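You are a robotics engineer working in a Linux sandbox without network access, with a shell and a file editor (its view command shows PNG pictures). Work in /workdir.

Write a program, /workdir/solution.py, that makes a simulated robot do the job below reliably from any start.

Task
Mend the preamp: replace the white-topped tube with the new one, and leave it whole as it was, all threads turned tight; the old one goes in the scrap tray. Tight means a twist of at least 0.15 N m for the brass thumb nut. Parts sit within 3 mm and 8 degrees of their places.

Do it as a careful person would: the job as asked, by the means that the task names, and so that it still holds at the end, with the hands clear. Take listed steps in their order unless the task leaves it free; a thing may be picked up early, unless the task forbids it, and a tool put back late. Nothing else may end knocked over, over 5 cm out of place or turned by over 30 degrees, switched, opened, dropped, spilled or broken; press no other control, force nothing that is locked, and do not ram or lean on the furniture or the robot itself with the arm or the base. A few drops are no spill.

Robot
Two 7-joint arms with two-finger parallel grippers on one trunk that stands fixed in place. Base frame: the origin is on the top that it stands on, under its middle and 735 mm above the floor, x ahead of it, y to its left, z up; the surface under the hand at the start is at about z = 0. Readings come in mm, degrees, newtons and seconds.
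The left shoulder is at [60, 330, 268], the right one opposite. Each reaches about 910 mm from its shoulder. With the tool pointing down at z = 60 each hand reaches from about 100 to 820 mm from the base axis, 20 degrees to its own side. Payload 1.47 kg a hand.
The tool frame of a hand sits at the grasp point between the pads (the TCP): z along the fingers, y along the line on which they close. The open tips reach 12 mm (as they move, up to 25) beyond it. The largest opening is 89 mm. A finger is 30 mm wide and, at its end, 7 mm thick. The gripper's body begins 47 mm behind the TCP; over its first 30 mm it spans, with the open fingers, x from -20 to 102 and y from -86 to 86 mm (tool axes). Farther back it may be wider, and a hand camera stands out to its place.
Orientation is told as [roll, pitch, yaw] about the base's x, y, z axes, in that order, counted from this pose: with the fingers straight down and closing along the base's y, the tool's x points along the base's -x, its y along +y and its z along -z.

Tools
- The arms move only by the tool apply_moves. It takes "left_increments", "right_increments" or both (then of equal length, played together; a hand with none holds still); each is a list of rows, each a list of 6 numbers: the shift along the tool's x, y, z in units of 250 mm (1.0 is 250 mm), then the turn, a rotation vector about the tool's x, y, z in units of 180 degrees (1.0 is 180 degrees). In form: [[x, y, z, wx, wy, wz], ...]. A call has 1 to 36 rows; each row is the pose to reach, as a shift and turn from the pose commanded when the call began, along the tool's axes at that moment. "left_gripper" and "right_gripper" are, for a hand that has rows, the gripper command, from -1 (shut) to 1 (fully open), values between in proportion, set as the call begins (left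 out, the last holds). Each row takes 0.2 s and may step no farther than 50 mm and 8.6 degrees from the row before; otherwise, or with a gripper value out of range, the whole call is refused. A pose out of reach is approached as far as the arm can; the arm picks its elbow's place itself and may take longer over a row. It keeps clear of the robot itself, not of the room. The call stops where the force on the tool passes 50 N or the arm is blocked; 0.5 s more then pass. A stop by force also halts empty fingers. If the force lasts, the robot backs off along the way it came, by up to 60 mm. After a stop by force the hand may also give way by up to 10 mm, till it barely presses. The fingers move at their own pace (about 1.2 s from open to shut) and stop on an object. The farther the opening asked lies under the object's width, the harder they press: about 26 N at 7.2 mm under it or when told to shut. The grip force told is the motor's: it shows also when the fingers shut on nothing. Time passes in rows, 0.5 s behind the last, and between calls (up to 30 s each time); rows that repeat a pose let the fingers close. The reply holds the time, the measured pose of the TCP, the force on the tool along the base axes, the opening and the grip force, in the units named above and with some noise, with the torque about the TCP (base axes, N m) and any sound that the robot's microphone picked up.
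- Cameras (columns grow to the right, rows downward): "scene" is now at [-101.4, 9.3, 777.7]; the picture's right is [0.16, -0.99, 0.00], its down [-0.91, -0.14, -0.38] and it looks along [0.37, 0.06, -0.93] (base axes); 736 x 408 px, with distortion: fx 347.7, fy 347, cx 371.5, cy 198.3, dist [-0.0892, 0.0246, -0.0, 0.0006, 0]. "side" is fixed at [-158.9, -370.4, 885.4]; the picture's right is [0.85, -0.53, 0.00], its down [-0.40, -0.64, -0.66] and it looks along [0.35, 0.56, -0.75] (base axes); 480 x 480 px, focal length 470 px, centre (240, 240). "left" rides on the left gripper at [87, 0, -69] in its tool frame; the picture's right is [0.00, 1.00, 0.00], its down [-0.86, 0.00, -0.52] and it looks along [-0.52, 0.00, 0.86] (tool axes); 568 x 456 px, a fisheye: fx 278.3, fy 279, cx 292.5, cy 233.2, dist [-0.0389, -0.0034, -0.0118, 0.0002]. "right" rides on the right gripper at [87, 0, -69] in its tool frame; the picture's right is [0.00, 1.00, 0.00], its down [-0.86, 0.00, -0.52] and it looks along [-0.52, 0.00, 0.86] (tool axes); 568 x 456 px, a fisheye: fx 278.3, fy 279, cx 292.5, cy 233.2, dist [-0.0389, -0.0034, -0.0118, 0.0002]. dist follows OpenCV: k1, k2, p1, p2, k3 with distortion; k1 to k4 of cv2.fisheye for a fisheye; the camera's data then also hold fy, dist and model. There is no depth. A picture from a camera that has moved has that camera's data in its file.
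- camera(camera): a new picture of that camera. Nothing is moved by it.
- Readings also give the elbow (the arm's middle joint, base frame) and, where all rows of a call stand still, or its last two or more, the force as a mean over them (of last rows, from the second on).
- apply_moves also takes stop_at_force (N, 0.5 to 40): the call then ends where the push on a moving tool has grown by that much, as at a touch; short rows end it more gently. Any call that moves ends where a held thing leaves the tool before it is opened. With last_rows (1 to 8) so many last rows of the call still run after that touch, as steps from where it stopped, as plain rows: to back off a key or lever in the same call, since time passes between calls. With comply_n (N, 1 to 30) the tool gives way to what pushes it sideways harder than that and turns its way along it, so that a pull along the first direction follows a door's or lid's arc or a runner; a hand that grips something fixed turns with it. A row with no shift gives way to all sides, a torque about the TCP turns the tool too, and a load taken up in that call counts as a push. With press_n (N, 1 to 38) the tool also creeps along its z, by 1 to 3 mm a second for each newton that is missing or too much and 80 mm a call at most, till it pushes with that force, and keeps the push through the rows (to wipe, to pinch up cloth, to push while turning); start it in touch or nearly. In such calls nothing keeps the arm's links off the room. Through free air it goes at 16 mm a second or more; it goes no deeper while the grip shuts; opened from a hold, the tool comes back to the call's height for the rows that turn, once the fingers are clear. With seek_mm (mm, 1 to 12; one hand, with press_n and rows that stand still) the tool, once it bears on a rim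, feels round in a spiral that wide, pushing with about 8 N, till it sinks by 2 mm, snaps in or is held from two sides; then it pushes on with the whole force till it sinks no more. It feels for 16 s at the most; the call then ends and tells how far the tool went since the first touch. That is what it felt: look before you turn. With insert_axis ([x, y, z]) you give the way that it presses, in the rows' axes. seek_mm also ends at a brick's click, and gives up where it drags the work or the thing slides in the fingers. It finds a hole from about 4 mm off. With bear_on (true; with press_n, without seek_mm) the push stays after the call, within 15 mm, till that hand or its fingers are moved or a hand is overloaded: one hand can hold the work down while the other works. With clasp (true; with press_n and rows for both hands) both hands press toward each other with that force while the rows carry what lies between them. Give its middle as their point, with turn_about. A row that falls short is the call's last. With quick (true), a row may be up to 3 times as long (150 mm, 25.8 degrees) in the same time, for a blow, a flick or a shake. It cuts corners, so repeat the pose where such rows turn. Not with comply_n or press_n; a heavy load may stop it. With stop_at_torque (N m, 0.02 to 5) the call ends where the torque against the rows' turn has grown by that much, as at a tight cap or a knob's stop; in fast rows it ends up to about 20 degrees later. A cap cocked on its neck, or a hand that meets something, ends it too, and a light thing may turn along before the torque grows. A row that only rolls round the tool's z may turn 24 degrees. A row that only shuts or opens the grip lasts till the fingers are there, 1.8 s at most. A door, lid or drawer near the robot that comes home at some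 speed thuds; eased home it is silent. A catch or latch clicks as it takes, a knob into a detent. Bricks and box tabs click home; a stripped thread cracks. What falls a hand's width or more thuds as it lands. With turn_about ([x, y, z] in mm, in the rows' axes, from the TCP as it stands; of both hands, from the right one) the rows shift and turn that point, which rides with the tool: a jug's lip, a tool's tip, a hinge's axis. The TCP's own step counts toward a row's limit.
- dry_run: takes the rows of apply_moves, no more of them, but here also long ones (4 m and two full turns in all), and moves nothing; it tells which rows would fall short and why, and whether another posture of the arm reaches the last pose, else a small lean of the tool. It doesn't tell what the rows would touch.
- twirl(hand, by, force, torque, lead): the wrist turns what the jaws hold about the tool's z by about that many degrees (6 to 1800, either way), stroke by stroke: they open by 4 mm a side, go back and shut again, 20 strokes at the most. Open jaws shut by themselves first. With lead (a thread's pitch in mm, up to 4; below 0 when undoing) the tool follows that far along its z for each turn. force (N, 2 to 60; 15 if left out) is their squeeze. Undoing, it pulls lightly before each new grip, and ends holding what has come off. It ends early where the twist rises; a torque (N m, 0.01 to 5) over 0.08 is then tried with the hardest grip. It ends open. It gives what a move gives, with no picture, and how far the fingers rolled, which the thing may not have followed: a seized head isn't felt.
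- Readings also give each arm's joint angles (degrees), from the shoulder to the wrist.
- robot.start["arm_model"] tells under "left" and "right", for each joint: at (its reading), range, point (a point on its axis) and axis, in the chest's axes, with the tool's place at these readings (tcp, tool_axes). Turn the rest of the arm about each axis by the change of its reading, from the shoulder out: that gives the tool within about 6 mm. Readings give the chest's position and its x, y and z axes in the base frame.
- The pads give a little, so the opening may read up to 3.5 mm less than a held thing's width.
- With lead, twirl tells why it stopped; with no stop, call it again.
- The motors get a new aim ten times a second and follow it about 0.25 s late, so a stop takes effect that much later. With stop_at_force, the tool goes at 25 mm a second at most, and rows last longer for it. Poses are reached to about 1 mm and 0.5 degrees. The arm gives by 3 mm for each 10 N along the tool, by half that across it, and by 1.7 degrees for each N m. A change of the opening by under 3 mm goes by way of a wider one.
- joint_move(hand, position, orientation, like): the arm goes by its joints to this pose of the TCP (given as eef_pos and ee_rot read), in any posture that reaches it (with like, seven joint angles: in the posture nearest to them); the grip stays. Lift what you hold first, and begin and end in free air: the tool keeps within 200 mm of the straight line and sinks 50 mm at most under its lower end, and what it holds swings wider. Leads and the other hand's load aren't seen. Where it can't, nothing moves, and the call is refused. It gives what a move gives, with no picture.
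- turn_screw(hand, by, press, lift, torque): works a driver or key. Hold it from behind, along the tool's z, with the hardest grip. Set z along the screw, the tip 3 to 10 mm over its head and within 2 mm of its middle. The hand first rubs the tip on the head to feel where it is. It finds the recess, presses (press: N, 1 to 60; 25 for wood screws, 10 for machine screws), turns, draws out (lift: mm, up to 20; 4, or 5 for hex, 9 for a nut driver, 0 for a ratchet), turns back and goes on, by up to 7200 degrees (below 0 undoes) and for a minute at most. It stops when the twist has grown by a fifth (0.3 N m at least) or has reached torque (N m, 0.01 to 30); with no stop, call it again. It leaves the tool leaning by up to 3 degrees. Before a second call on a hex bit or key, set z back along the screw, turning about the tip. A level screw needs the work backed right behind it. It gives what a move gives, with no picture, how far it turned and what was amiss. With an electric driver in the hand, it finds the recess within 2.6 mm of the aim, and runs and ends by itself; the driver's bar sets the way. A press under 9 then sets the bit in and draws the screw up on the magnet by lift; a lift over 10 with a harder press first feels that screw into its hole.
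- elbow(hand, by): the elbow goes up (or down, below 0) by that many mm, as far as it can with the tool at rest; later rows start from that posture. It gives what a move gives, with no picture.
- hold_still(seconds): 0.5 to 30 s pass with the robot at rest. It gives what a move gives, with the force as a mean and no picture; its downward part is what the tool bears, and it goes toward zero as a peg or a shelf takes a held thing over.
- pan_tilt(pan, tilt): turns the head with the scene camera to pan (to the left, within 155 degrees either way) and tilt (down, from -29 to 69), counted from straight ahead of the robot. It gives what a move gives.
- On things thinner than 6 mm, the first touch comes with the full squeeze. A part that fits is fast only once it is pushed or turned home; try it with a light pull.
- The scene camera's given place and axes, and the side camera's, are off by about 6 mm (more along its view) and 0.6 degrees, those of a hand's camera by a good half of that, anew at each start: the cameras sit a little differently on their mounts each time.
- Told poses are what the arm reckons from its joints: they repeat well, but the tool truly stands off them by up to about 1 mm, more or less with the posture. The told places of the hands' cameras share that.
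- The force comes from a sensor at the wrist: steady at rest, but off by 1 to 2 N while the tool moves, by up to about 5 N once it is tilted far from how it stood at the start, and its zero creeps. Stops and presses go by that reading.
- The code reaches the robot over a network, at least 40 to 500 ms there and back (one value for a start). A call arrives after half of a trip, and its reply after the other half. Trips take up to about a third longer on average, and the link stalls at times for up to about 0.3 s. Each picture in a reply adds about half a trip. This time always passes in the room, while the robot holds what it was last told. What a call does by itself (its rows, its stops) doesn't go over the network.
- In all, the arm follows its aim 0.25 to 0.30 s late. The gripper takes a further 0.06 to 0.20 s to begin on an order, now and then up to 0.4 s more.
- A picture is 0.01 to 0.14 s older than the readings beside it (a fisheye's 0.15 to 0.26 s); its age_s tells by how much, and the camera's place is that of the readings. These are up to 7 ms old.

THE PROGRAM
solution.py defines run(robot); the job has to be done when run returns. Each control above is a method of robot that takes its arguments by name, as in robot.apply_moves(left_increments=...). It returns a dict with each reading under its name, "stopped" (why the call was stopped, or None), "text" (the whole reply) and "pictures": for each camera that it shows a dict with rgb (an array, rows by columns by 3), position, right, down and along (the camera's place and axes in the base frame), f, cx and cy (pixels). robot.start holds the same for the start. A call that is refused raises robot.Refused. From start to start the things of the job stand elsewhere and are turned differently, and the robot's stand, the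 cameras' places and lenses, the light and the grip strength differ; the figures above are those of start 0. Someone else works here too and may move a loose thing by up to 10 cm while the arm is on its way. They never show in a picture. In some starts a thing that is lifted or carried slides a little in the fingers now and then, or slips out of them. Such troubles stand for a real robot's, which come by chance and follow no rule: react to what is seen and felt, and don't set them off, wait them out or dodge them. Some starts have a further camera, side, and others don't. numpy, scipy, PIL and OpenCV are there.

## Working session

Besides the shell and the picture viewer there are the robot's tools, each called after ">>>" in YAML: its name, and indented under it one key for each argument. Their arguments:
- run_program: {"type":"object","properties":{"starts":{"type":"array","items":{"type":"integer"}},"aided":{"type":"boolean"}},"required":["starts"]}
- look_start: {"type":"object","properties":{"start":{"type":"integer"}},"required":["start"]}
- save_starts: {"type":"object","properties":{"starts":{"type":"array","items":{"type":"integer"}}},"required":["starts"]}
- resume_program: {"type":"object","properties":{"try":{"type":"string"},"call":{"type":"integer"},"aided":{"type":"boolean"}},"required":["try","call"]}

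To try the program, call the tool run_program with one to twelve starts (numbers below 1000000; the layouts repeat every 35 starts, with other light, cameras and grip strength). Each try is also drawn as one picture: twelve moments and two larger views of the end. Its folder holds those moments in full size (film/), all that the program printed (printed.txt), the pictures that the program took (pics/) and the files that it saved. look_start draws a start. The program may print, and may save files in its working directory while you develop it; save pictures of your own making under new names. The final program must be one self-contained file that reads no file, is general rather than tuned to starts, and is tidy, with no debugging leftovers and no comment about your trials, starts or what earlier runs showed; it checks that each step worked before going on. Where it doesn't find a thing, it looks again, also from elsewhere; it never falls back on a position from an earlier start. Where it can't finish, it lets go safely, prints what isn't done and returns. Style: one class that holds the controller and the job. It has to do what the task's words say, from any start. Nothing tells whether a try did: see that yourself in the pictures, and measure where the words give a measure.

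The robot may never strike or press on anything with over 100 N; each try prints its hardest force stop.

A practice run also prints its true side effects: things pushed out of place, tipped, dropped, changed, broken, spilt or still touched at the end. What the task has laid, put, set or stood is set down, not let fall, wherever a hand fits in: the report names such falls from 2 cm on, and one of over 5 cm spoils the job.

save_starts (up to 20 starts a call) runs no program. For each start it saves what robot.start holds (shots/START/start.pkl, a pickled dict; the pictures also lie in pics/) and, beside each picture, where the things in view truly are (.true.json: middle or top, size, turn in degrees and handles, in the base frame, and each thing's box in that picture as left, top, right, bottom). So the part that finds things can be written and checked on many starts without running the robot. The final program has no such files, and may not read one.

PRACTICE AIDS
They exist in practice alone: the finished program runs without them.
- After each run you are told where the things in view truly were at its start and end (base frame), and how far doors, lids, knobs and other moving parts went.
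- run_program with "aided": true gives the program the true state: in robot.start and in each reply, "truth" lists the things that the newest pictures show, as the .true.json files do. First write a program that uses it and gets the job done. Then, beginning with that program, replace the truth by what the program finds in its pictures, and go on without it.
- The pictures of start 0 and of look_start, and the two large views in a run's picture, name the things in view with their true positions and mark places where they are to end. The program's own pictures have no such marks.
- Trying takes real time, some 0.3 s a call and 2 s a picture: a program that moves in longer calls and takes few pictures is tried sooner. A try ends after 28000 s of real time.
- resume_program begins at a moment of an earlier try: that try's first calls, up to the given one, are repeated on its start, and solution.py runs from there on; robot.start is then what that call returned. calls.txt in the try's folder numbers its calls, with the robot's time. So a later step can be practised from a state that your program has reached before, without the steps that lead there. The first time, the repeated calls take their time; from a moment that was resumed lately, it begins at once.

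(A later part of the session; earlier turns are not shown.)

```bash
cd /workdir; sed -n 860,1310p solution.py
```

```text
    plane = patch(around, reach, 4)
    spots = plane.reshape(-1, 3)
    standing = np.c_[spots, np.zeros(len(spots))]
    values = np.concatenate([score(standing[i:i + 4000], 2.5) for i in range(0, len(spots), 4000)])
    seeds = [standing[i] for i in peaks(values.reshape(plane.shape[:2]), 3)]
    bases = plane + UP * (floor(plane) + 18)[..., None]
    brown = [np.where(hidden(solids, view.eye, bases), np.nan, brownness(view, sample(view, bases)))
             for view in views]
    brown = mean_seen(np.stack(brown, -1), 1)
    brown = cv2.GaussianBlur(brown, (0, 0), 1.5) - cv2.blur(brown.clip(0), (17, 17))
    brown *= free_of(solids, bases, 0)
    tilted = grid(*[np.arange(-8, 9, 4)] * 2, np.arange(0, 360, 15), [35, 55, 73, 91]).reshape(-1, 4)
    along = np.c_[leaning(tilted[:, 2], tilted[:, 3])[:, :2], np.zeros((len(tilted), 2))]
    tries = ([standing[i] + tilted + 17 * along for i in peaks(brown, 12)]
             + [seed + tilted - 15 * along for seed in seeds])
    tries = [(poses, score(poses, 3)) for poses in tries]
    seeds += [poses[values.argmax()] for poses, values in sorted(tries, key=lambda t: -t[1].max())[:3]]
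    best, value = max(map(refined, seeds), key=lambda fit: fit[1], default=(None, 0))
    if value < 0.22:
        return None
    (centre,), (axis,) = resting(best[None])
    if abs(best[3] - FLAT_TILT) < 6 and np.ptp(floor(centre + np.outer([-26, 23], axis))) == 0:
        best[3] = FLAT_TILT
        (centre,), (axis,) = resting(best[None])
    tube = Record(centre=centre, axis=axis, tilt=best[3], score=value)
    tube.solid = tube_solid(tube)
    return tube


# ---------------------------------------------------------------------------------- the job

class PreampRepair:
    """Drives one arm at a time, keeps track of where things are, and does the job.

    A step that finds something amiss raises RuntimeError. It is then begun again, from a new look.
    """

    def __init__(self, robot):
        self.robot, self.readings = robot, dict(robot.start)
        self.models = {hand: Record(chest=np.array(robot.start["chest position"], float),
                                    **{key: np.array(value, float) for key, value in told.items()})
                       for hand, told in robot.start["arm_model"].items()}
        self.mounts = {hand: np.zeros(6) for hand in HANDS}
        self.hand = self.aim = self.held = None
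        self.preamp = self.board = self.socket = None
        # What is on the preamp, with its v; which tube is the old one is settled on sight.
        self.fitted = {"cage": 0, "old tube": -SOCKET_V, "other tube": SOCKET_V} | NUTS
        self.loose = {}  # the solids of things that lie about
        self.last_seen, self.sounds = {}, set()
        self.first_looks = [self.view(*item) for item in robot.start["pictures"].items()]

    def run(self):
        steps = [("find the preamp and the tray", self.survey),
                 ("stand the new tube ready", self.ready_tube),
                 ("take off the left nut", partial(self.remove_nut, "left nut")),
                 ("take off the right nut", partial(self.remove_nut, "right nut")),
                 ("take off the cage", self.remove_cage),
                 ("lay the nuts ready", self.gather_nuts),
                 ("put the old tube in the tray", self.scrap_tube),
                 ("fit the new tube", self.fit_tube),
                 ("put the cage back", self.fit_cage),
                 ("tighten the right nut", partial(self.fit_nut, "right nut")),
                 ("tighten the left nut", partial(self.fit_nut, "left nut")),
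                 ("try both nuts again", self.try_nuts),
                 ("move the hands clear", self.withdraw)]
        for done, (words, step) in enumerate(steps):
            if not any(self.attempt(words, step) or self.recover() for _ in range(7)):
                self.attempt("move the hands clear", self.withdraw)
                print("Not done:", "; ".join(words for words, _ in steps[done:-1] or steps[-1:]))
                return
        print("The preamp is mended.")

    def attempt(self, words, step):
        try:
            step()
        except (RuntimeError, self.robot.Refused) as trouble:
            print(f"Trying to {words}: {trouble}")
            return False
        return True

    def recover(self):
        """Leaves the hand empty and in free air."""
        for way in (self.set_aside, self.set_aside, lambda: self.put(raised(self.aim, -self.aim.position[2]))):
            if self.held:
                self.attempt(f"set the {self.held.name} down", way)
        for _ in range(3 if self.hand else 0):
            self.attempt("let go", self.release)
            if self.attempt("draw back", self.withdraw):
                break

    # ------------------------------------------------------------------------------ moving

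    def call(self, control, **arguments):
        reply = getattr(self.robot, control)(**arguments)
        self.readings.update(reply)
        self.sounds.update(re.findall(r"\w+", reply.get("heard") or ""))
        return reply

    def reading(self, name, hand=None):
        return np.array(self.readings[f"{hand or self.hand}_{name}"], float)

    def measured(self, hand=None):
        turn = Rotation.from_euler("xyz", self.reading("ee_rot", hand), degrees=True).as_matrix()
        return pose(self.reading("eef_pos", hand), turn @ downward(0),
                    float(self.reading("grip_width", hand)))

    def increments(self, rows):
        return {f"{self.hand}_increments": (np.array(rows) / ROW_UNITS).tolist()}

    def rows_to(self, path):
        """Rows of mm and degrees through these poses; the turn may grow beyond half a circle."""
        rows = [np.zeros(6)]
        for goal in path:
            turn = turn_between(self.aim.tool, goal.tool)
            turn = min(turn, turn - 360 * unit(turn), key=lambda way: np.linalg.norm(way - rows[-1][3:]))
            rows.append(np.r_[(goal.position - self.aim.position) @ self.aim.tool, turn])
        return rows[1:]

    def play(self, rows, **options):
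        """Plays rows of mm and degrees, and tells whether something stopped them."""
        reply = self.call("apply_moves", **self.increments(rows), **options)
        if reply["stopped"] or "press_n" in options:
            self.aim = self.measured()
        else:
            self.aim = pose(self.aim.position + self.aim.tool @ rows[-1][:3],
                            self.aim.tool @ turned(rows[-1][3:], 1))
        if self.held and self.reading("grip_width") < self.held.width - 5:
            name, self.held = self.held.name, None
            self.last_seen[name] = np.r_[self.aim.position[:2], self.floor(self.aim.position) + 15]
            self.grip(15)
            raise RuntimeError(f"the {name} slipped out")
        return bool(reply["stopped"])

    def follow(self, *path, pace=45, **options):
        """Goes through poses in straight steps, and tells whether something stopped the hand."""
        steps = []
        for a, b in zip((self.aim,) + path, path):
            count = int(max(np.linalg.norm(b.position - a.position) / pace,
                            np.linalg.norm(turn_between(a.tool, b.tool)) / 7.5)) + 1
            steps += [between(a, b, (i + 1) / count) for i in range(count)]
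        return any(self.play(self.rows_to(steps[i:i + 22]), **options) for i in range(0, len(steps), 22))

    def move(self, *path, **options):
        """A move through free air, which has to arrive."""
        for way in (path, path[-1:]):
            if self.follow(*way, way[-1], **options):
                raise RuntimeError(f"the hand was stopped ({self.readings['stopped']})")
            now = self.measured()
            if (np.linalg.norm(now.position - self.aim.position) < 3
                    and np.linalg.norm(turn_between(now.tool, self.aim.tool)) < 2):
                self.aim = between(self.aim, now, 0.5)
                return
            self.aim = now
        raise RuntimeError("the arm fell short")

    def grip(self, opening):
        self.play(np.zeros((1, 6)), **{f"{self.hand}_gripper": 2 * opening / WIDE_OPEN - 1})

    def shut_on(self, name):
        self.grip(0)
        if not any(least < self.reading("grip_width") < most for least, most in WIDTHS[name.split()[-1]]):
            raise RuntimeError(f"the fingers missed the {name}")

    def twist(self, angle, shift=(0, 0, 0), pace=23, **options):
        """Rolls the hand, clockwise from above, and shifts it on the way."""
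        shares = np.linspace(0, 1, int(abs(angle) / pace) + 2)[1:, None]
        return self.play(shares * np.r_[shift @ self.aim.tool, 0, 0, angle], **options)

    def swing_to(self, hand, angles):
        goal = arm_at(self.models[hand], angles)
        turn = Rotation.from_matrix(goal.tool @ downward(0)).as_euler("xyz", degrees=True)
        self.call("joint_move", hand=hand, position=goal.position.tolist(), orientation=turn.tolist(),
                  like=list(angles))
        if np.linalg.norm(self.measured(hand).position - goal.position) > 30:
            raise RuntimeError(f"the {hand} arm didn't get out of the way")

    def use(self, hand):
        """Makes this hand the working one, with the other one parked."""
        if hand != self.hand:
            if self.hand:
                self.withdraw()
            self.hand, other = None, HANDS[1 - HANDS.index(hand)]
            self.swing_to(other, PARKED[other])
            self.swing_to(hand, READY[hand])
            self.hand, self.aim = hand, self.measured(hand)

    def withdraw(self):
        """Takes the working arm back to its ready posture, high over the things."""
        if not self.go_over([arm_at(self.models[self.hand], READY[self.hand])], 0):
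            self.follow(raised(self.aim, max(330 - self.aim.position[2], 0)))
        self.swing_to(self.hand, READY[self.hand])
        self.aim = self.measured()

    def solids(self, *without, back=140):
        """What stands on the table, as boxes with rounded corners."""
        preamp, board = self.preamp, self.board
        things = {name: post(self.on_preamp(v, 0), 3, (CHASSIS, STUD_TOP))
                  for name, v in (("left stud", STUD_V), ("right stud", -STUD_V))} | self.loose
        # Leaflet and shirts may begin right behind the mat, but not where a part is seen to lie.
        back = max([back] + [(self.last_seen[name] - np.r_[board[:2], 0]) @ heading(board[2]) + 45
                            for name in self.last_seen if name != "tray"])
        for name, v in self.fitted.items():
            point = self.on_preamp(v, 0)
            things[name] = (block(preamp, *CAGE, (CHASSIS, CAGE_TOP)) if name == "cage" else
                            post(point, 13, (CAGE_TOP, CAGE_TOP + NUT_HEIGHT)) if "nut" in name else
                            post(point, 15, (CHASSIS, CHASSIS + TUBE_LENGTH)))
        return ([solid for name, solid in things.items() if name not in without] + chassis_solids(preamp)
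                + [post(self.on_preamp(v, 0), 4, (CHASSIS, CAGE_TOP - 2)) for v in (STUD_V, -STUD_V)]
                + [post(ring, 20, (MAT, RING_TOP + 1)) for ring in placed(board, RING_STANDS)]
                + [block(board, (back + 40 * k, 500), (-550, 550) if k < 2 else (-330, 260), (0, 55 + 55 * k))
                   for k in range(5)]
                + [block(board, (-500, 500), (TABLE_END, TABLE_END + 300), (0, 900))]
                + [post(model.point[0], 63, (0, 330)) for model in self.models.values()]
                + [block((0, 0, 0), (-55, 75), (-45, 45), (0, 130), 30), post((-25, 0), 40, (0, 700))])

    def on_preamp(self, v, z):
        return placed(self.preamp, [[0, v, z]])[0]

    def workable(self, goals, without=(), height=HOVER, load=None, hand=None, share=1):
        """Those poses that the hand can sink to from a height, the cheapest and roomiest first."""
        solids, model = self.solids(*without), self.models[hand or self.hand]
        mat = block(self.board, *BOARD, (0, MAT))
        queue = sorted((goal.cost, k, False, goal) for k, goal in enumerate(goals))
        while queue:
            cost, k, has_room, goal = heappop(queue)
            if has_room:
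                arms = (posture(model, raised(goal, lift)) for lift in {0, height})
                if all(arm.fits and arm_room(arm, solids) > 0 for arm in arms):
                    yield pose(goal.position, goal.tool, goal.opening, cost)
                continue
            room = 12 if hand_room(goal, [mat], None, share) > 0 else 0
            for lift in sorted({0, height / 2, height}):
                if room > 0:
                    room = min(room, hand_room(raised(goal, lift), solids, load, share))
            if room > 0:
                heappush(queue, (cost + 12 - room, k, True, goal))

    def route(self, goal):
        """A clear way to a pose, over the things if need be; None if there is none."""
        model, solids, load = self.models[self.hand], self.solids(), self.held and self.held.points
        opening = max(float(self.reading("grip_width")), 0 if self.held else goal.opening)

        def room(at):
            return min(hand_room(pose(at.position, at.tool, opening), solids, load), arm_room(at, solids))

        best, best_room = None, 2
        for height in (0, 140, 180, 220, 260, 300):
            ends = [raised(end, max(height - end.position[2], 0)) for end in (self.aim, goal)]
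            a, b = (posture(model, end) for end in ends)
            count = int(max(np.abs(b.angles - a.angles).max() / 7,
                            np.linalg.norm(b.position - a.position) / 35))
            path = [arm_at(model, angles) for angles in np.linspace(a.angles, b.angles, count + 2)]
            way = path[:height > 0] + path[1:-1] + ends[1:] + [goal][:height > 0]
            least = min(map(room, path)) if b.fits else 0
            if least > np.clip(min(room(a), room(b)) - 1, 0, 15):
                return way
            if least > best_room:
                best, best_room = way, least
        return best

    def go_over(self, goals, height=HOVER, tries=10):
        """Takes the hand to a height over the first of these poses that it can get to, if any."""
        if abs(self.reading("joint angles")[2]) > 45:
            self.call("elbow", hand=self.hand, by=200)
        for goal in islice(goals, tries):
            path = self.route(raised(goal, height))
            if path:
                sketch = path[:-2:len(path) // 30 + 1] + path[-2:] + [goal]
                verdict = self.robot.dry_run(**self.increments(self.rows_to(sketch)))["text"]
                if "fall short" not in verdict:
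                    if not self.held and abs(self.reading("grip_width") - goal.opening) > 3:
                        self.grip(goal.opening)
                    self.move(*path)
                    return goal
        return None

    def approach(self, goals, height=HOVER):
        """Like go_over, but with more tries and by way of the ready posture if need be; it has to arrive."""
        goals, again = tee(goals)
        if goal := (self.go_over(goals, height) or self.go_over(islice(goals, 0, None, 5), height, 25)
                    or self.withdraw() or self.go_over(again, height, 60)):
            return goal
        raise RuntimeError("there is no clear way for the arm")

    def touch_down(self, goal, beyond=12):
        """Lowers the hand till it meets something, and tells how far over the goal that is."""
        if not self.follow(raised(goal, 7), pace=5, stop_at_force=5):
            self.follow(raised(goal, -beyond), pace=2, stop_at_force=4)
        return self.measured().position[2] - goal.position[2]

    def feel_into(self, goal, force, ledge):
        """Lowers what the hand holds onto its seat, and tells how far it stays over it.

        Where it comes to stand higher than the ledge, the hand feels for the way in.
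        """
        height = self.touch_down(goal, 3)
        if height < 30:
            if not self.play(np.zeros((10, 6)), press_n=force, **({"seek_mm": 4} if height > ledge else {})):
                self.play(np.zeros((10, 6)), press_n=1.5)
        return self.measured().position[2] - goal.position[2]

    def comes_loose(self, force):
        """Tries what the fingers hold with a light pull."""
        start = self.aim
        if not self.follow(raised(start, 6), pace=1, stop_at_force=force):
            return True
        self.follow(start)
        return False

    def sinks_to(self, goal):
        self.follow(goal, pace=5, stop_at_force=8)
        return self.measured().position[2] < goal.position[2] + 3

    def take_hold(self, name, grasp):
        if not self.sinks_to(grasp):
            raise RuntimeError(f"the open fingers met something by the {name}")
        self.shut_on(name)

    def lift(self, load):
        """Lifts the thing that the fingers have shut on, unless it is caught."""
        self.held, load.width = load, float(self.reading("grip_width"))
        start, fitted = self.aim, dict(self.fitted)
        self.loose.pop(load.name, None)
        self.fitted.pop(load.name, None)
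        pull = 35 if load.name in fitted and "tube" in load.name else 9
        if self.follow(raised(start, HOVER), pace=5, stop_at_force=pull):
            self.follow(start, pace=5, stop_at_force=pull + 5)
            self.fitted = fitted
            self.release()
            raise RuntimeError(f"the {load.name} is caught")

    def release(self):
        opening = float(self.reading("grip_width"))
        if self.held or self.reading("grasp_force") > 5 and opening > 5:
            self.held = None
            self.grip(min(max(opening, 15) + 12, WIDE_OPEN))
        self.move(raised(self.aim, np.clip(260 - self.aim.position[2], 0, HOVER)), pace=20)

    # ------------------------------------------------------------------------------ seeing

    def view(self, camera, picture):
        view = make_view(picture)
        if camera in HANDS:
            hand = self.measured(camera)
            view.tool = hand.tool
            remount(view, self.mounts[camera])
            blank_hand(view, hand)
        coarse = view.tones[::4, ::4]
        view.cast, view.level = np.nanmedian(tint(coarse)), np.nanpercentile(lightness(coarse), 60)
        return view

    def look(self, camera=None):
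        camera = camera or self.hand
        if camera in HANDS:
            self.play(np.zeros((1, 6)))  # A picture is a little older than the readings.
        return self.view(camera, self.robot.camera(camera=camera)["pictures"][camera])

    def inspect(self, point, apart=90, stances=CLOSE_UP, without=()):
        """Pictures of a point from several sides, at least so many degrees apart."""
        solids, goals = self.solids(*without), []
        for cost, (back, height) in enumerate(stances):
            for side in range(0, 360, 15):
                goal = pose(point + heading(side) * back + UP * height, downward(side - 180), cost=4 * cost)
                if (np.linalg.norm((goal.position - self.models[self.hand].point[0])[:2]) > 200
                        and not hidden(solids, goal.position + goal.tool @ HAND_CAMERA, point)):
                    goals.append(goal)
        for gap in (apart, apart / 2):
            left, chosen = goals, []
            while goal := next(self.workable(left, height=0), None):
                chosen.append(goal)
                left = [other for other in left if np.linalg.norm(turn_between(goal.tool, other.tool)) > gap - 1]
            if len(chosen) > 1:
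                break
        chosen.sort(key=lambda goal: posture(self.models[self.hand], goal).angles[6],
                    reverse=bool(self.reading("joint angles")[6] > 0))
        return [self.look() for goal in chosen if self.go_over([goal], 0)]

    def overview(self, apart=90):
        if views := self.inspect(self.on_preamp(0, STUD_TOP + 3), apart, FROM_ABOVE):
            return views
        raise RuntimeError("there is no place to look from")

    def calibrate(self, views):
        """Finds the preamp's place and the camera's seat on the hand that fit all views of the nuts."""
        tops, sightings = [[0, v, CAGE_TOP + NUT_HEIGHT] for v in (-STUD_V, STUD_V)], []
        for view in views:
            for k, guess in enumerate(placed(self.preamp, tops)):
                top, score = fit_nut([view], guess, (15, 15, 0))
                if score > 0.35:
                    sightings.append((view, k, project(view, top)))
        if min(sum(k == nut for _, k, _ in sightings) for nut in (0, 1)) < 2:
            self.first_looks += views
            raise RuntimeError("the nuts don't show")

        def misfit(x):
            for view in views:
                remount(view, x[:6])
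            nuts = placed(x[6:], tops)
            return np.concatenate([(project(view, nuts[k]) - pixel) / 0.7 for view, k, pixel in sightings]
                                  + [x[:3] / 3, x[3:6] / 0.3])

        def slopes(x):
            return np.stack([(misfit(x + step) - misfit(x - step)) / 0.1 for step in np.eye(9) * 0.05], 1)

        best = least_squares(misfit, np.r_[self.mounts[self.hand], self.preamp], slopes, loss="soft_l1").x
        if np.median(np.abs(misfit(best))) > 2:
            raise RuntimeError("the views of the nuts don't agree")
        self.mounts[self.hand], self.preamp = best[:6], best[6:]

    def check_preamp(self, views):
        """Follows the preamp, should it have been pushed."""
        solids = [solid for solid in self.solids() if solid.top > CHASSIS + 1]
        caged = "cage" in self.fitted

        def score(places, gap):
            return preamp_score(views, places, gap, caged, solids)

        place, value = fit_place(score, self.preamp, (8, 8, 3))
        if value < 0.25:
            place, value = fit_place(score, self.preamp, (110, 110, 30))
        if value < 0.25:
            raise RuntimeError("the preamp doesn't show")
        self.preamp = place

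    def floor(self, points):
        """The height of what a loose thing would rest on at these points."""
        floors = [block(self.board, *BOARD, (0, MAT))] + chassis_solids(self.preamp)[1:]
        if "cage" in self.fitted:
            floors.append(block(self.preamp, *CAGE, (0, CAGE_TOP)))
        heights = [solid.top * (beside(solid, points) < 0) for solid in floors]
        for ring in placed(self.board, RING_STANDS):  # A tube's pins fit into a ring's hole.
            radius = np.linalg.norm((points - ring)[..., :2], axis=-1)
            heights.append(RING_TOP * (radius < 22) - PINS * (radius < 7))
        for name, solid in self.loose.items():
            if name in ("cage", "tray"):
                heights.append((solid.top if name == "cage" else TRAY_FLOOR) * (beside(solid, points) < 0))
        return np.max(heights, 0)

    def spot(self, name, views, around, reach, back=190):
        """The named loose thing, if the views show it within reach of a point; else None."""
        self.loose.pop(name, None)
        solids = self.solids(name, "tray", "left stud", "right stud", back=back)
        if not views:
            found = None
        elif name == "tray":
            found = spot_tray(views, around, reach)
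        elif name == "cage":
            found = spot_cage(views, around, reach, self.preamp[2], self.floor)
        elif "nut" in name:
            found = spot_nut(views, around, reach, self.floor, solids)
        else:
```

```bash
cd /workdir; sed -n 1310,1760p solution.py
```

```text
        else:
            found = spot_tube(views, around, reach, self.floor, solids)
        if found:
            self.loose[name], self.last_seen[name] = found.solid, found.centre
        return found

    def find(self, name, apart=120):
        """Looks at a loose thing from near by: where it was last, else wherever it shows from above."""
        for _ in range(4):
            point = self.last_seen.get(name)
            if point is not None:
                self.use(self.hand_for(name, point))
                views = [] if name == "cage" else self.inspect(point, apart, without=[name])
                if len(views) < 2:
                    views += self.inspect(np.r_[point[:2], CAGE_TOP - 10 if name == "cage" else STUD_TOP],
                                          apart, FROM_ABOVE)
                found = self.spot(name, views, point, 25)
                if not found or found.score < 0.3:
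                    found = self.spot(name, views, point, 140)
                if found and np.linalg.norm((found.centre - point)[:2]) < 35:
                    found.views = views
                    return found
                if found:
                    continue
            for hand, middle in SEARCHES:
                self.use(hand)
                views = self.inspect(placed(self.board, [middle])[0], 90, FROM_ABOVE)
                if self.spot(name, views, self.board, 640, 330 if "tube" in name else 190):
                    break
            else:
                break
        raise RuntimeError(f"the {name} isn't to be seen")

    def hand_for(self, name, point):
        far = np.linalg.norm((point - self.models["right"].point[0])[:2]) > 620
        return "left" if far and "tube" in name else "right"

    # ------------------------------------------------------------------------------ carrying

    def spots_for(self, name, lying=False):
        """Points where a thing may be put down, each with its cost."""
        if name == "old tube" and "tray" in self.loose:
            tray = self.loose["tray"]
            return [(tray.middle + tray.axes @ (u, 0, TRAY_FLOOR - tray.middle[2]), abs(u))
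                    for u in (0, -15, 15, -30, 30)]
        own, rate = (LYING_SPOT, 0.1) if lying else (WAITING[name], 1)
        others = (grid(np.arange(-20, 81, 20), [-215, -198]) if name == "cage" else
                  grid(np.arange(-10, 71, 20), [-200, -170, -300]) if lying else
                  grid(np.arange(40, 101, 15), np.arange(-220, -129, 15)))
        spots = np.vstack([own, others.reshape(-1, 2)])
        points = placed(self.board, np.c_[spots, MAT * (spots[:, 1] > BOARD[1][0])])
        return sorted(zip(points, rate * np.linalg.norm(spots - own, axis=1)), key=lambda spot: spot[1])

    def drops(self, load, hand=None, choice=None):
        """Workable poses that put a load down the way up that it is to rest."""
        cage, scrap = load.name == "cage", load.name == "old tube"
        opening = 75 if cage else 42 if np.ptp(load.points[:, 1]) < 60 else WIDE_OPEN
        points, fingers = load.points @ load.resting.T, np.vstack(hand_shape(opening)[0]) @ load.resting.T
        foot = np.r_[(points.min(0) + points.max(0))[:2] / 2, min(points[:, 2].min(), fingers[:, 2].min() - 2.5)]
        turns = [0] if cage else np.arange(-180, 180, 15)
        rate = 0.25 if load.lying and not scrap else 0.01
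        goals = [pose(spot - turned(UP, turn) @ foot, turned(UP, turn) @ load.resting, opening,
                      cost + rate * abs(turn))
                 for spot, cost in self.spots_for(load.name, load.lying)[:choice] for turn in turns]
        return self.workable(goals, [load.name, "tray" * scrap], load=load.points, hand=hand)

    def set_aside(self):
        """Puts what the hand holds where it is to wait."""
        self.put(self.approach(self.drops(self.held)))

    def put(self, goal, leeway=np.inf):
        """Lowers what the hand holds till it bears, at most leeway over the goal, and lets go of it."""
        name = self.held.name
        if self.touch_down(goal) > leeway:
            raise RuntimeError(f"the {name} met something on its way down")
        points = self.aim.position + self.held.points @ self.aim.tool.T
        self.last_seen[name] = (points.min(0) + points.max(0)) / 2
        self.loose[name] = block((0, 0, 0), *np.c_[points.min(0), points.max(0)], 12 * (name != "cage"))
        self.release()

    def take_tube(self, tube, grasp, load):
        """Sees that a tube is still under the hand, and lifts it."""
        _, score = fit_tube([self.look()], tube, (2, 2, 0), self.solids(load.name, "tray", back=190))
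        if score < 0.12:
            raise RuntimeError(f"the {load.name} isn't where it was")
        self.take_hold(load.name, grasp)
        self.lift(load)

    def carrying_plans(self, name, tube, hand, banks, share):
        """Ways for a hand to move a tube, as (cost, grasp, load), the best first.

        A tube stands on its thin spigot, so it is stood up only if its lean is known exactly.
        """
        plans, kinds = [], [grasps for bank in banks for grasps in tube_grasps(tube, bank)]
        if any(banks) and tube.tilt == FLAT_TILT:
            kinds.append(end_grasps(tube))
        for lying in {0: [False], FLAT_TILT: [False, True]}.get(tube.tilt, [True]):
            for grasps in kinds:
                if tube_load(name, tube, grasps[0], lying).resting[2, 2] > -0.45:
                    continue
                for grasp in islice(self.workable(grasps, [name], hand=hand, share=share), 1 if tube.tilt else 3):
                    load = tube_load(name, tube, grasp, lying)
                    if drop := next(self.drops(load, hand, 4), None):
                        plans.append((grasp.cost + drop.cost + 40 * (lying and name == "new tube"), grasp, load))
        return sorted(plans, key=lambda plan: plan[0])

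    def fetch_tube(self, name, tube):
        """Lifts a tube in a grasp with which it can be put where it is to go."""
        for reach in TUBE_REACHES:
            plans = {hand: self.carrying_plans(name, tube, hand, *reach) for hand in HANDS}
            costs = {hand: plans[hand][0][0] - 10 * (hand == self.hand) for hand in HANDS if plans[hand]}
            for hand in sorted(costs, key=costs.get):
                self.use(hand)
                for _, grasp, load in plans[hand][:40]:
                    if self.go_over([grasp]):
                        return self.take_tube(tube, grasp, load)
        raise RuntimeError(f"the fingers found no room round the {name}")

    # ------------------------------------------------------------------------------ the steps

    def survey(self):
        self.preamp, score = caged_preamp(self.first_looks)
        self.board = self.preamp
        if score < 0.4:
            for hand in HANDS:
                self.use(hand)
                self.first_looks += [self.look(), self.look("scene")]
            raise RuntimeError("the preamp doesn't show")
        views = []
        for hand in ("left", "right"):
            self.use(hand)
            overview = self.overview()
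            self.calibrate(overview)
            views += overview
        solids = self.solids()
        self.board, _ = fit_place(lambda places, gap: outline_score(
            views, places, BOARD, MAT, greyness, gap, solids), self.preamp, (8, 8, 2))
        self.spot("tray", views, self.board, 700)
        self.spot("new tube", views, self.board, 520)
        if "tray" not in self.loose:
            self.find("tray")

    def ready_tube(self):
        """Gets the new tube to stand on the free end of the mat, and returns it."""
        name = "new tube"
        for _ in range(6):
            tube = self.find(name, 90)
            gaps = [np.linalg.norm((spot - tube.centre)[:2]) for spot, _ in self.spots_for(name)]
            if tube.tilt == 0 and (gaps[0] < 25 if "cage" in self.fitted else min(gaps) < 15):
                return tube
            self.fetch_tube(name, tube)
            self.set_aside()
        raise RuntimeError("the new tube won't stay standing")

    def sight_nut_on_stud(self, name, turn):
        """A nut's top as seen from both ends of a stroke, and the yaw at which the stroke begins.

        A stroke is half a turn, on the side that keeps the hand's camera off the left arm.
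        """
        self.use("right")
        guess = self.on_preamp(NUTS[name], CAGE_TOP + NUT_HEIGHT + 3)
        middle = bearing(guess - self.models["right"].point[0]) - 230
        views = []
        for yaw in (middle - turn / 2, middle + turn / 2):
            self.approach([pose(guess + UP * 55, downward(yaw), 45)], 0)
            views.append(self.look())
        top, score = fit_nut(views, guess, (12, 12, 6))
        if score < 0.35:
            self.check_preamp(self.overview())
            raise RuntimeError(f"the {name} isn't on its stud")
        return top, middle + turn / 2

    def grip_nut_on_stud(self, name, turn):
        """Shuts the hand on a nut for a stroke, and tells the height of the nut's top."""
        top, yaw = self.sight_nut_on_stud(name, turn)
        grasp = pose(top + UP * (NUT_HOLD - NUT_HEIGHT + 0.5), downward(yaw))
        self.move(raised(grasp, 30))
        self.take_hold(name, grasp)
        return top[2]

    def regrip(self, name, angle):
        """Takes a new hold of a nut, and gives way to its pull so as not to drag the preamp along."""
        pull = self.reading("force")
        self.grip(34)
        pull -= self.reading("force")
        self.twist(angle, np.clip(0.2 * pull, -0.6, 0.6) * (1, 1, 0))
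        self.shut_on(name)

    def remove_nut(self, name):
        if name not in self.fitted:
            return self.stow_nut(name)
        top = self.grip_nut_on_stud(name, -180)
        for stroke in range(4 * THREAD_TURNS):
            self.twist(-180, UP * PITCH / 2)
            if (stroke + 1) / 2 * PITCH + top - CAGE_TOP - NUT_HEIGHT > THREAD_TURNS * PITCH:
                if self.comes_loose(5):
                    grasp = self.measured()
                    centre = grasp.position - UP * (NUT_HOLD - NUT_HEIGHT / 2)
                    self.lift(carried(name, nut_shape(centre, UP), grasp))
                    return self.set_aside()
            self.regrip(name, 180)
        raise RuntimeError(f"the {name} doesn't come off")

    def stow_nut(self, name):
        """Moves a stray nut to where it is to wait; one that the cage is in the way of is left for later."""
        nut = self.find(name, 90)
        if self.fetch_nut(name, nut):
            self.set_aside()
        elif "cage" in self.fitted and nut.centre[2] > CAGE_TOP:
            raise RuntimeError(f"the fingers found no room round the {name}")

    def gather_nuts(self):
        for name in NUTS:
            spot, _ = self.spots_for(name)[0]
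            if np.linalg.norm((spot - self.last_seen[name])[:2]) > 12:
                self.stow_nut(name)

    def open_again(self):
        """Takes the cage off once more, for a nut that has fallen where the hand has no room."""
        for name in NUTS.keys() & self.fitted.keys():
            self.remove_nut(name)
        self.remove_cage()
        self.gather_nuts()
        self.fit_cage()

    def take_nut(self, name):
        """Lifts a loose nut upright and by its middle, moving it as often as that takes."""
        for _ in range(6):
            nut = self.find(name, 90)
            if not self.fetch_nut(name, nut):
                self.open_again()
                raise RuntimeError(f"the fingers found no room round the {name}")
            square = self.held.resting[2, 2] < -0.999 and self.held.width > 2 * NUT_RADIUS - 4
            if nut.tilt == 0 and square and np.linalg.norm(self.held.points.mean(0)[:2]) < 3:
                return
            self.set_aside()
        raise RuntimeError(f"the {name} won't lie the right way up")

    def nut_plans(self, name, nut, lean, aside, share, roll):
        """Grasps in which the fingers shut on the nut alone, and with which it can be put down."""
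        solids = self.solids(name)
        grasps = (grasp for grasp in self.workable(nut_grasps(nut, lean, roll, aside), [name], share=share)
                  if hand_room(pose(grasp.position, grasp.tool, 23 if grasp.opening > 28 else 12),
                               solids, None, share) > 0)
        return (grasp for grasp in islice(grasps, 6) if any(self.drops(nut_load(name, nut, grasp, roll))))

    def fetch_nut(self, name, nut):
        """Lifts a nut, and tells whether the hand had room for that."""
        rolls = [(lean, 0, 1, roll) for lean, roll in NUT_ROLLS[int((nut.tilt + 35) // 90)]]
        misses = 0
        for *reach, roll in rolls + [(*reach, 0) for reach in NUT_REACHES]:
            if misses < 4 and (grasp := self.go_over(self.nut_plans(name, nut, *reach, roll))):
                if self.sinks_to(shifted(grasp, self.nut_shift(name, nut) / 2)):
                    self.shut_on(name)
                    self.lift(nut_load(name, nut, self.aim, roll))
                    return True
                self.move(raised(grasp, HOVER), pace=20)
                misses += 1
        return False

    def nut_shift(self, name, nut):
        """Sees that a nut is still under the hand, and tells how far off it shows from there."""
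        views = [self.look()]
        if hidden(self.solids(name, "tray", back=190), views[0].eye, nut.centre - 4 * UP):
            return np.zeros(3)
        centre, score = climb(lambda centres: nut_score(
            views, centres, np.tile(nut.axis, (len(centres), 1)), 1.5), nut.centre, (2, 2, 0))
        if score < 0.2 and nut_colour(views, nut.centre, nut.axis) < 0.55:
            raise RuntimeError(f"the {name} isn't where it was")
        return centre - nut.centre

    def take_cage(self, place, top):
        grasp = self.approach([pose((*place[:2], top - CAGE_HEIGHT + CAGE_HOLD), downward(place[2] - 90), 78)])
        if top < CAGE_TOP:
            middle, score = fit_cage_top(self.look(), (*place[:2], top), place[2], (8, 24, 0))
            if score < 0.5 or np.linalg.norm(middle[:2] - place[:2]) > 6:
                raise RuntimeError("the cage isn't where it was")
        self.take_hold("cage", grasp)
        self.lift(carried("cage", placed(place, shell(*CAGE, (top - CAGE_HEIGHT, top), spacing=14)), grasp))
        self.move(raised(grasp, CAGE_HEIGHT + 35), pace=20)

    def take_loose_cage(self):
        cage = self.find("cage")
        self.take_cage(cage.place, cage.centre[2])

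    def remove_cage(self):
        if "cage" in self.fitted:
            self.check_preamp(self.overview(120))
            self.take_cage(self.preamp, CAGE_TOP)
        elif "cage" not in self.loose:
            self.take_loose_cage()
        if self.held:
            self.set_aside()

    def fitted_tube(self, v):
        return Record(centre=self.on_preamp(v, CHASSIS + 1 + TUBE_LENGTH / 2), axis=UP, tilt=0)

    def inspect_open_preamp(self):
        views = self.overview()
        self.check_preamp(views)
        return views

    def scrap_tube(self):
        name = "old tube"
        if name in self.fitted:
            views = self.inspect_open_preamp()
            white = {v: whiteness(views, self.fitted_tube(v)) for v in (-SOCKET_V, SOCKET_V)}
            if not np.ptp(list(white.values())) > 0.15:
                raise RuntimeError("neither tube's top is plainly white")
            self.socket = max(white, key=white.get)
            self.fitted.update({name: self.socket, "other tube": -self.socket})
            tube = self.fitted_tube(self.socket)
        else:
            tube = self.find(name, 90)
            if beside(self.find("tray").solid, tube.centre) < -5:
                return
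        self.fetch_tube(name, tube)
        for _ in range(3):
            expected = self.last_seen["tray"]
            goal = self.approach(self.drops(self.held))
            tray = self.spot("tray", [self.look()], expected, 160)
            if tray is None:
                self.set_aside()
                raise RuntimeError("the tray isn't where it was")
            if np.linalg.norm(tray.centre - expected) < 8:
                break
        del self.loose["tray"]  # Should the tube meet the rim, it is to wait on the mat.
        self.put(shifted(goal, tray.centre - expected), TRAY_RIM - TRAY_FLOOR - 4)
        self.loose["tray"], point = tray.solid, self.last_seen[name]
        tube = self.spot(name, self.inspect(point, 120, without=[name, "tray"]), point, 110)
        if tube and beside(tray.solid, tube.centre) > -5:
            raise RuntimeError("the old tube is beside the tray")

    def fit_tube(self):
        if "new tube" not in self.fitted:
            self.insert_tube()
        for _ in range(4):
            views, tube = self.inspect_open_preamp(), self.fitted_tube(self.socket)
            solids = self.solids("new tube")
            tube.centre, score = fit_tube(views, tube, (2, 2, 0), solids)
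            mark = mark_bearing(views, tube, solids)
            if score < 0.1 or mark is None:
                raise RuntimeError("the new tube doesn't show in its socket")
            askew = wrapped(mark - self.preamp[2] - 180)
            if abs(askew) < 4:
                return
            seat = self.on_preamp(self.socket, CHASSIS + 1 + TUBE_HOLD)
            self.take_hold("new tube", self.approach([pose(seat, downward(self.preamp[2] + askew - 90), 42)]))
            self.twist(askew, pace=3, stop_at_torque=0.15)
            self.release()
        raise RuntimeError("the new tube sits askew")

    def insert_tube(self):
        name = "new tube"
        tube = self.ready_tube()
        solids = self.solids(name)
        mark = mark_bearing(tube.views, tube, solids)
        if mark is None:
            mark = mark_bearing(self.inspect(tube.centre, 45, without=[name]), tube, solids)
        if mark is None:
            raise RuntimeError("the new tube's red mark doesn't show")
        hold = tube.centre + UP * (TUBE_HOLD - TUBE_LENGTH / 2)
        grasp = self.approach(self.workable(
            [pose(hold, downward(mark - 180 + turn), 45, cost) for turn, cost in FITTING_TURNS], [name]))
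        self.take_tube(tube, grasp, tube_load(name, tube, grasp))
        seat = self.on_preamp(self.socket, CHASSIS + 1 + TUBE_HOLD)
        goal = pose(seat, turned(UP, self.preamp[2] + 180 - mark) @ grasp.tool, 27)
        self.approach([goal], 100)
        self.sounds.clear()
        for ledge in (8, 2):
            if "snap" not in self.sounds:
                self.feel_into(goal, 22, ledge)
        if not ("snap" in self.sounds or self.measured().position[2] < seat[2] + 2) or self.comes_loose(3):
            raise RuntimeError("the new tube's pins don't go in")
        self.fitted[name] = self.socket
        self.release()

    def fit_cage(self):
        if "cage" not in self.fitted:
            self.take_loose_cage()
            goal = pose(self.on_preamp(0, CHASSIS + CAGE_HOLD), downward(self.preamp[2] - 90))
            self.approach([goal], CAGE_HEIGHT + 35)
            view, gripped = self.look(), self.measured().position + UP * (CAGE_HEIGHT - CAGE_HOLD)
            middle, score = fit_cage_top(view, gripped - UP * 10, self.preamp[2], (3, 10, 14))
            if score > 0.42:  # It may have slid in the fingers.
                goal = shifted(goal, gripped - middle)
                self.move(raised(goal, CAGE_HEIGHT + 35))
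            if self.feel_into(goal, 8, 10) < 10:  # Lifted a little, it hangs square again.
                goal = pose(np.r_[self.aim.position[:2], goal.position[2]], goal.tool)
                self.follow(pose(self.aim.position + UP * 6, goal.tool), pace=2)
            if self.feel_into(goal, 8, 30) > 10:
                self.move(raised(goal, CAGE_HEIGHT + 35), pace=10)
                raise RuntimeError("the cage doesn't go over the tubes and its studs")
            self.fitted["cage"] = 0
            self.release()
        self.check_preamp(self.overview(120))

    def set_nut_on_stud(self, name):
        if "cage" not in self.fitted:
            self.open_again()
        self.take_nut(name)
        seat = self.on_preamp(NUTS[name], CAGE_TOP + THREAD_TURNS * PITCH + NUT_HOLD)
        goal = self.approach([pose(seat, downward(self.preamp[2] - 180))], 40)
        if self.feel_into(goal, 5, 3) > 3:
            raise RuntimeError(f"the {name} doesn't go over its stud")
        self.fitted[name] = NUTS[name]
        self.release()

    def fit_nut(self, name):
        if name not in self.fitted:
            self.set_nut_on_stud(name)
        self.grip_nut_on_stud(name, 180)
        start, snug = self.aim, False
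        for _ in range(5 * THREAD_TURNS):
            if snug and self.turn_tight():
                break
            snug = not snug and self.twist(180, -UP * PITCH / 2, 15, stop_at_torque=0.12)
            self.regrip(name, 45 - (turn_between(start.tool, self.aim.tool)[2] + 45) % 360)
        else:
            raise RuntimeError(f"the {name} doesn't get tight")
        self.release()
        top, _ = self.sight_nut_on_stud(name, -180)
        if top[2] > CAGE_TOP + NUT_HEIGHT + 2.5:
            self.remove_nut(name)
            raise RuntimeError(f"the {name} got tight before it was down")

    def turn_tight(self):
        """Turns a snug nut on with the hardest grip, and tells whether it held against the twist."""
        reply = self.call("twirl", hand=self.hand, by=90, torque=TIGHT, lead=PITCH)
        self.aim = self.measured()
        return "torque asked for" in (reply["stopped"] or "")

    def try_nuts(self):
        """Sees to it that each nut is still tight once the other one has drawn the cage down."""
        for name in NUTS:
            if name in self.fitted:
                self.grip_nut_on_stud(name, 180)
                tight = self.turn_tight()
                self.release()
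                if tight:
                    continue
            self.fit_nut(name)


def run(robot):
    PreampRepair(robot).run()
```

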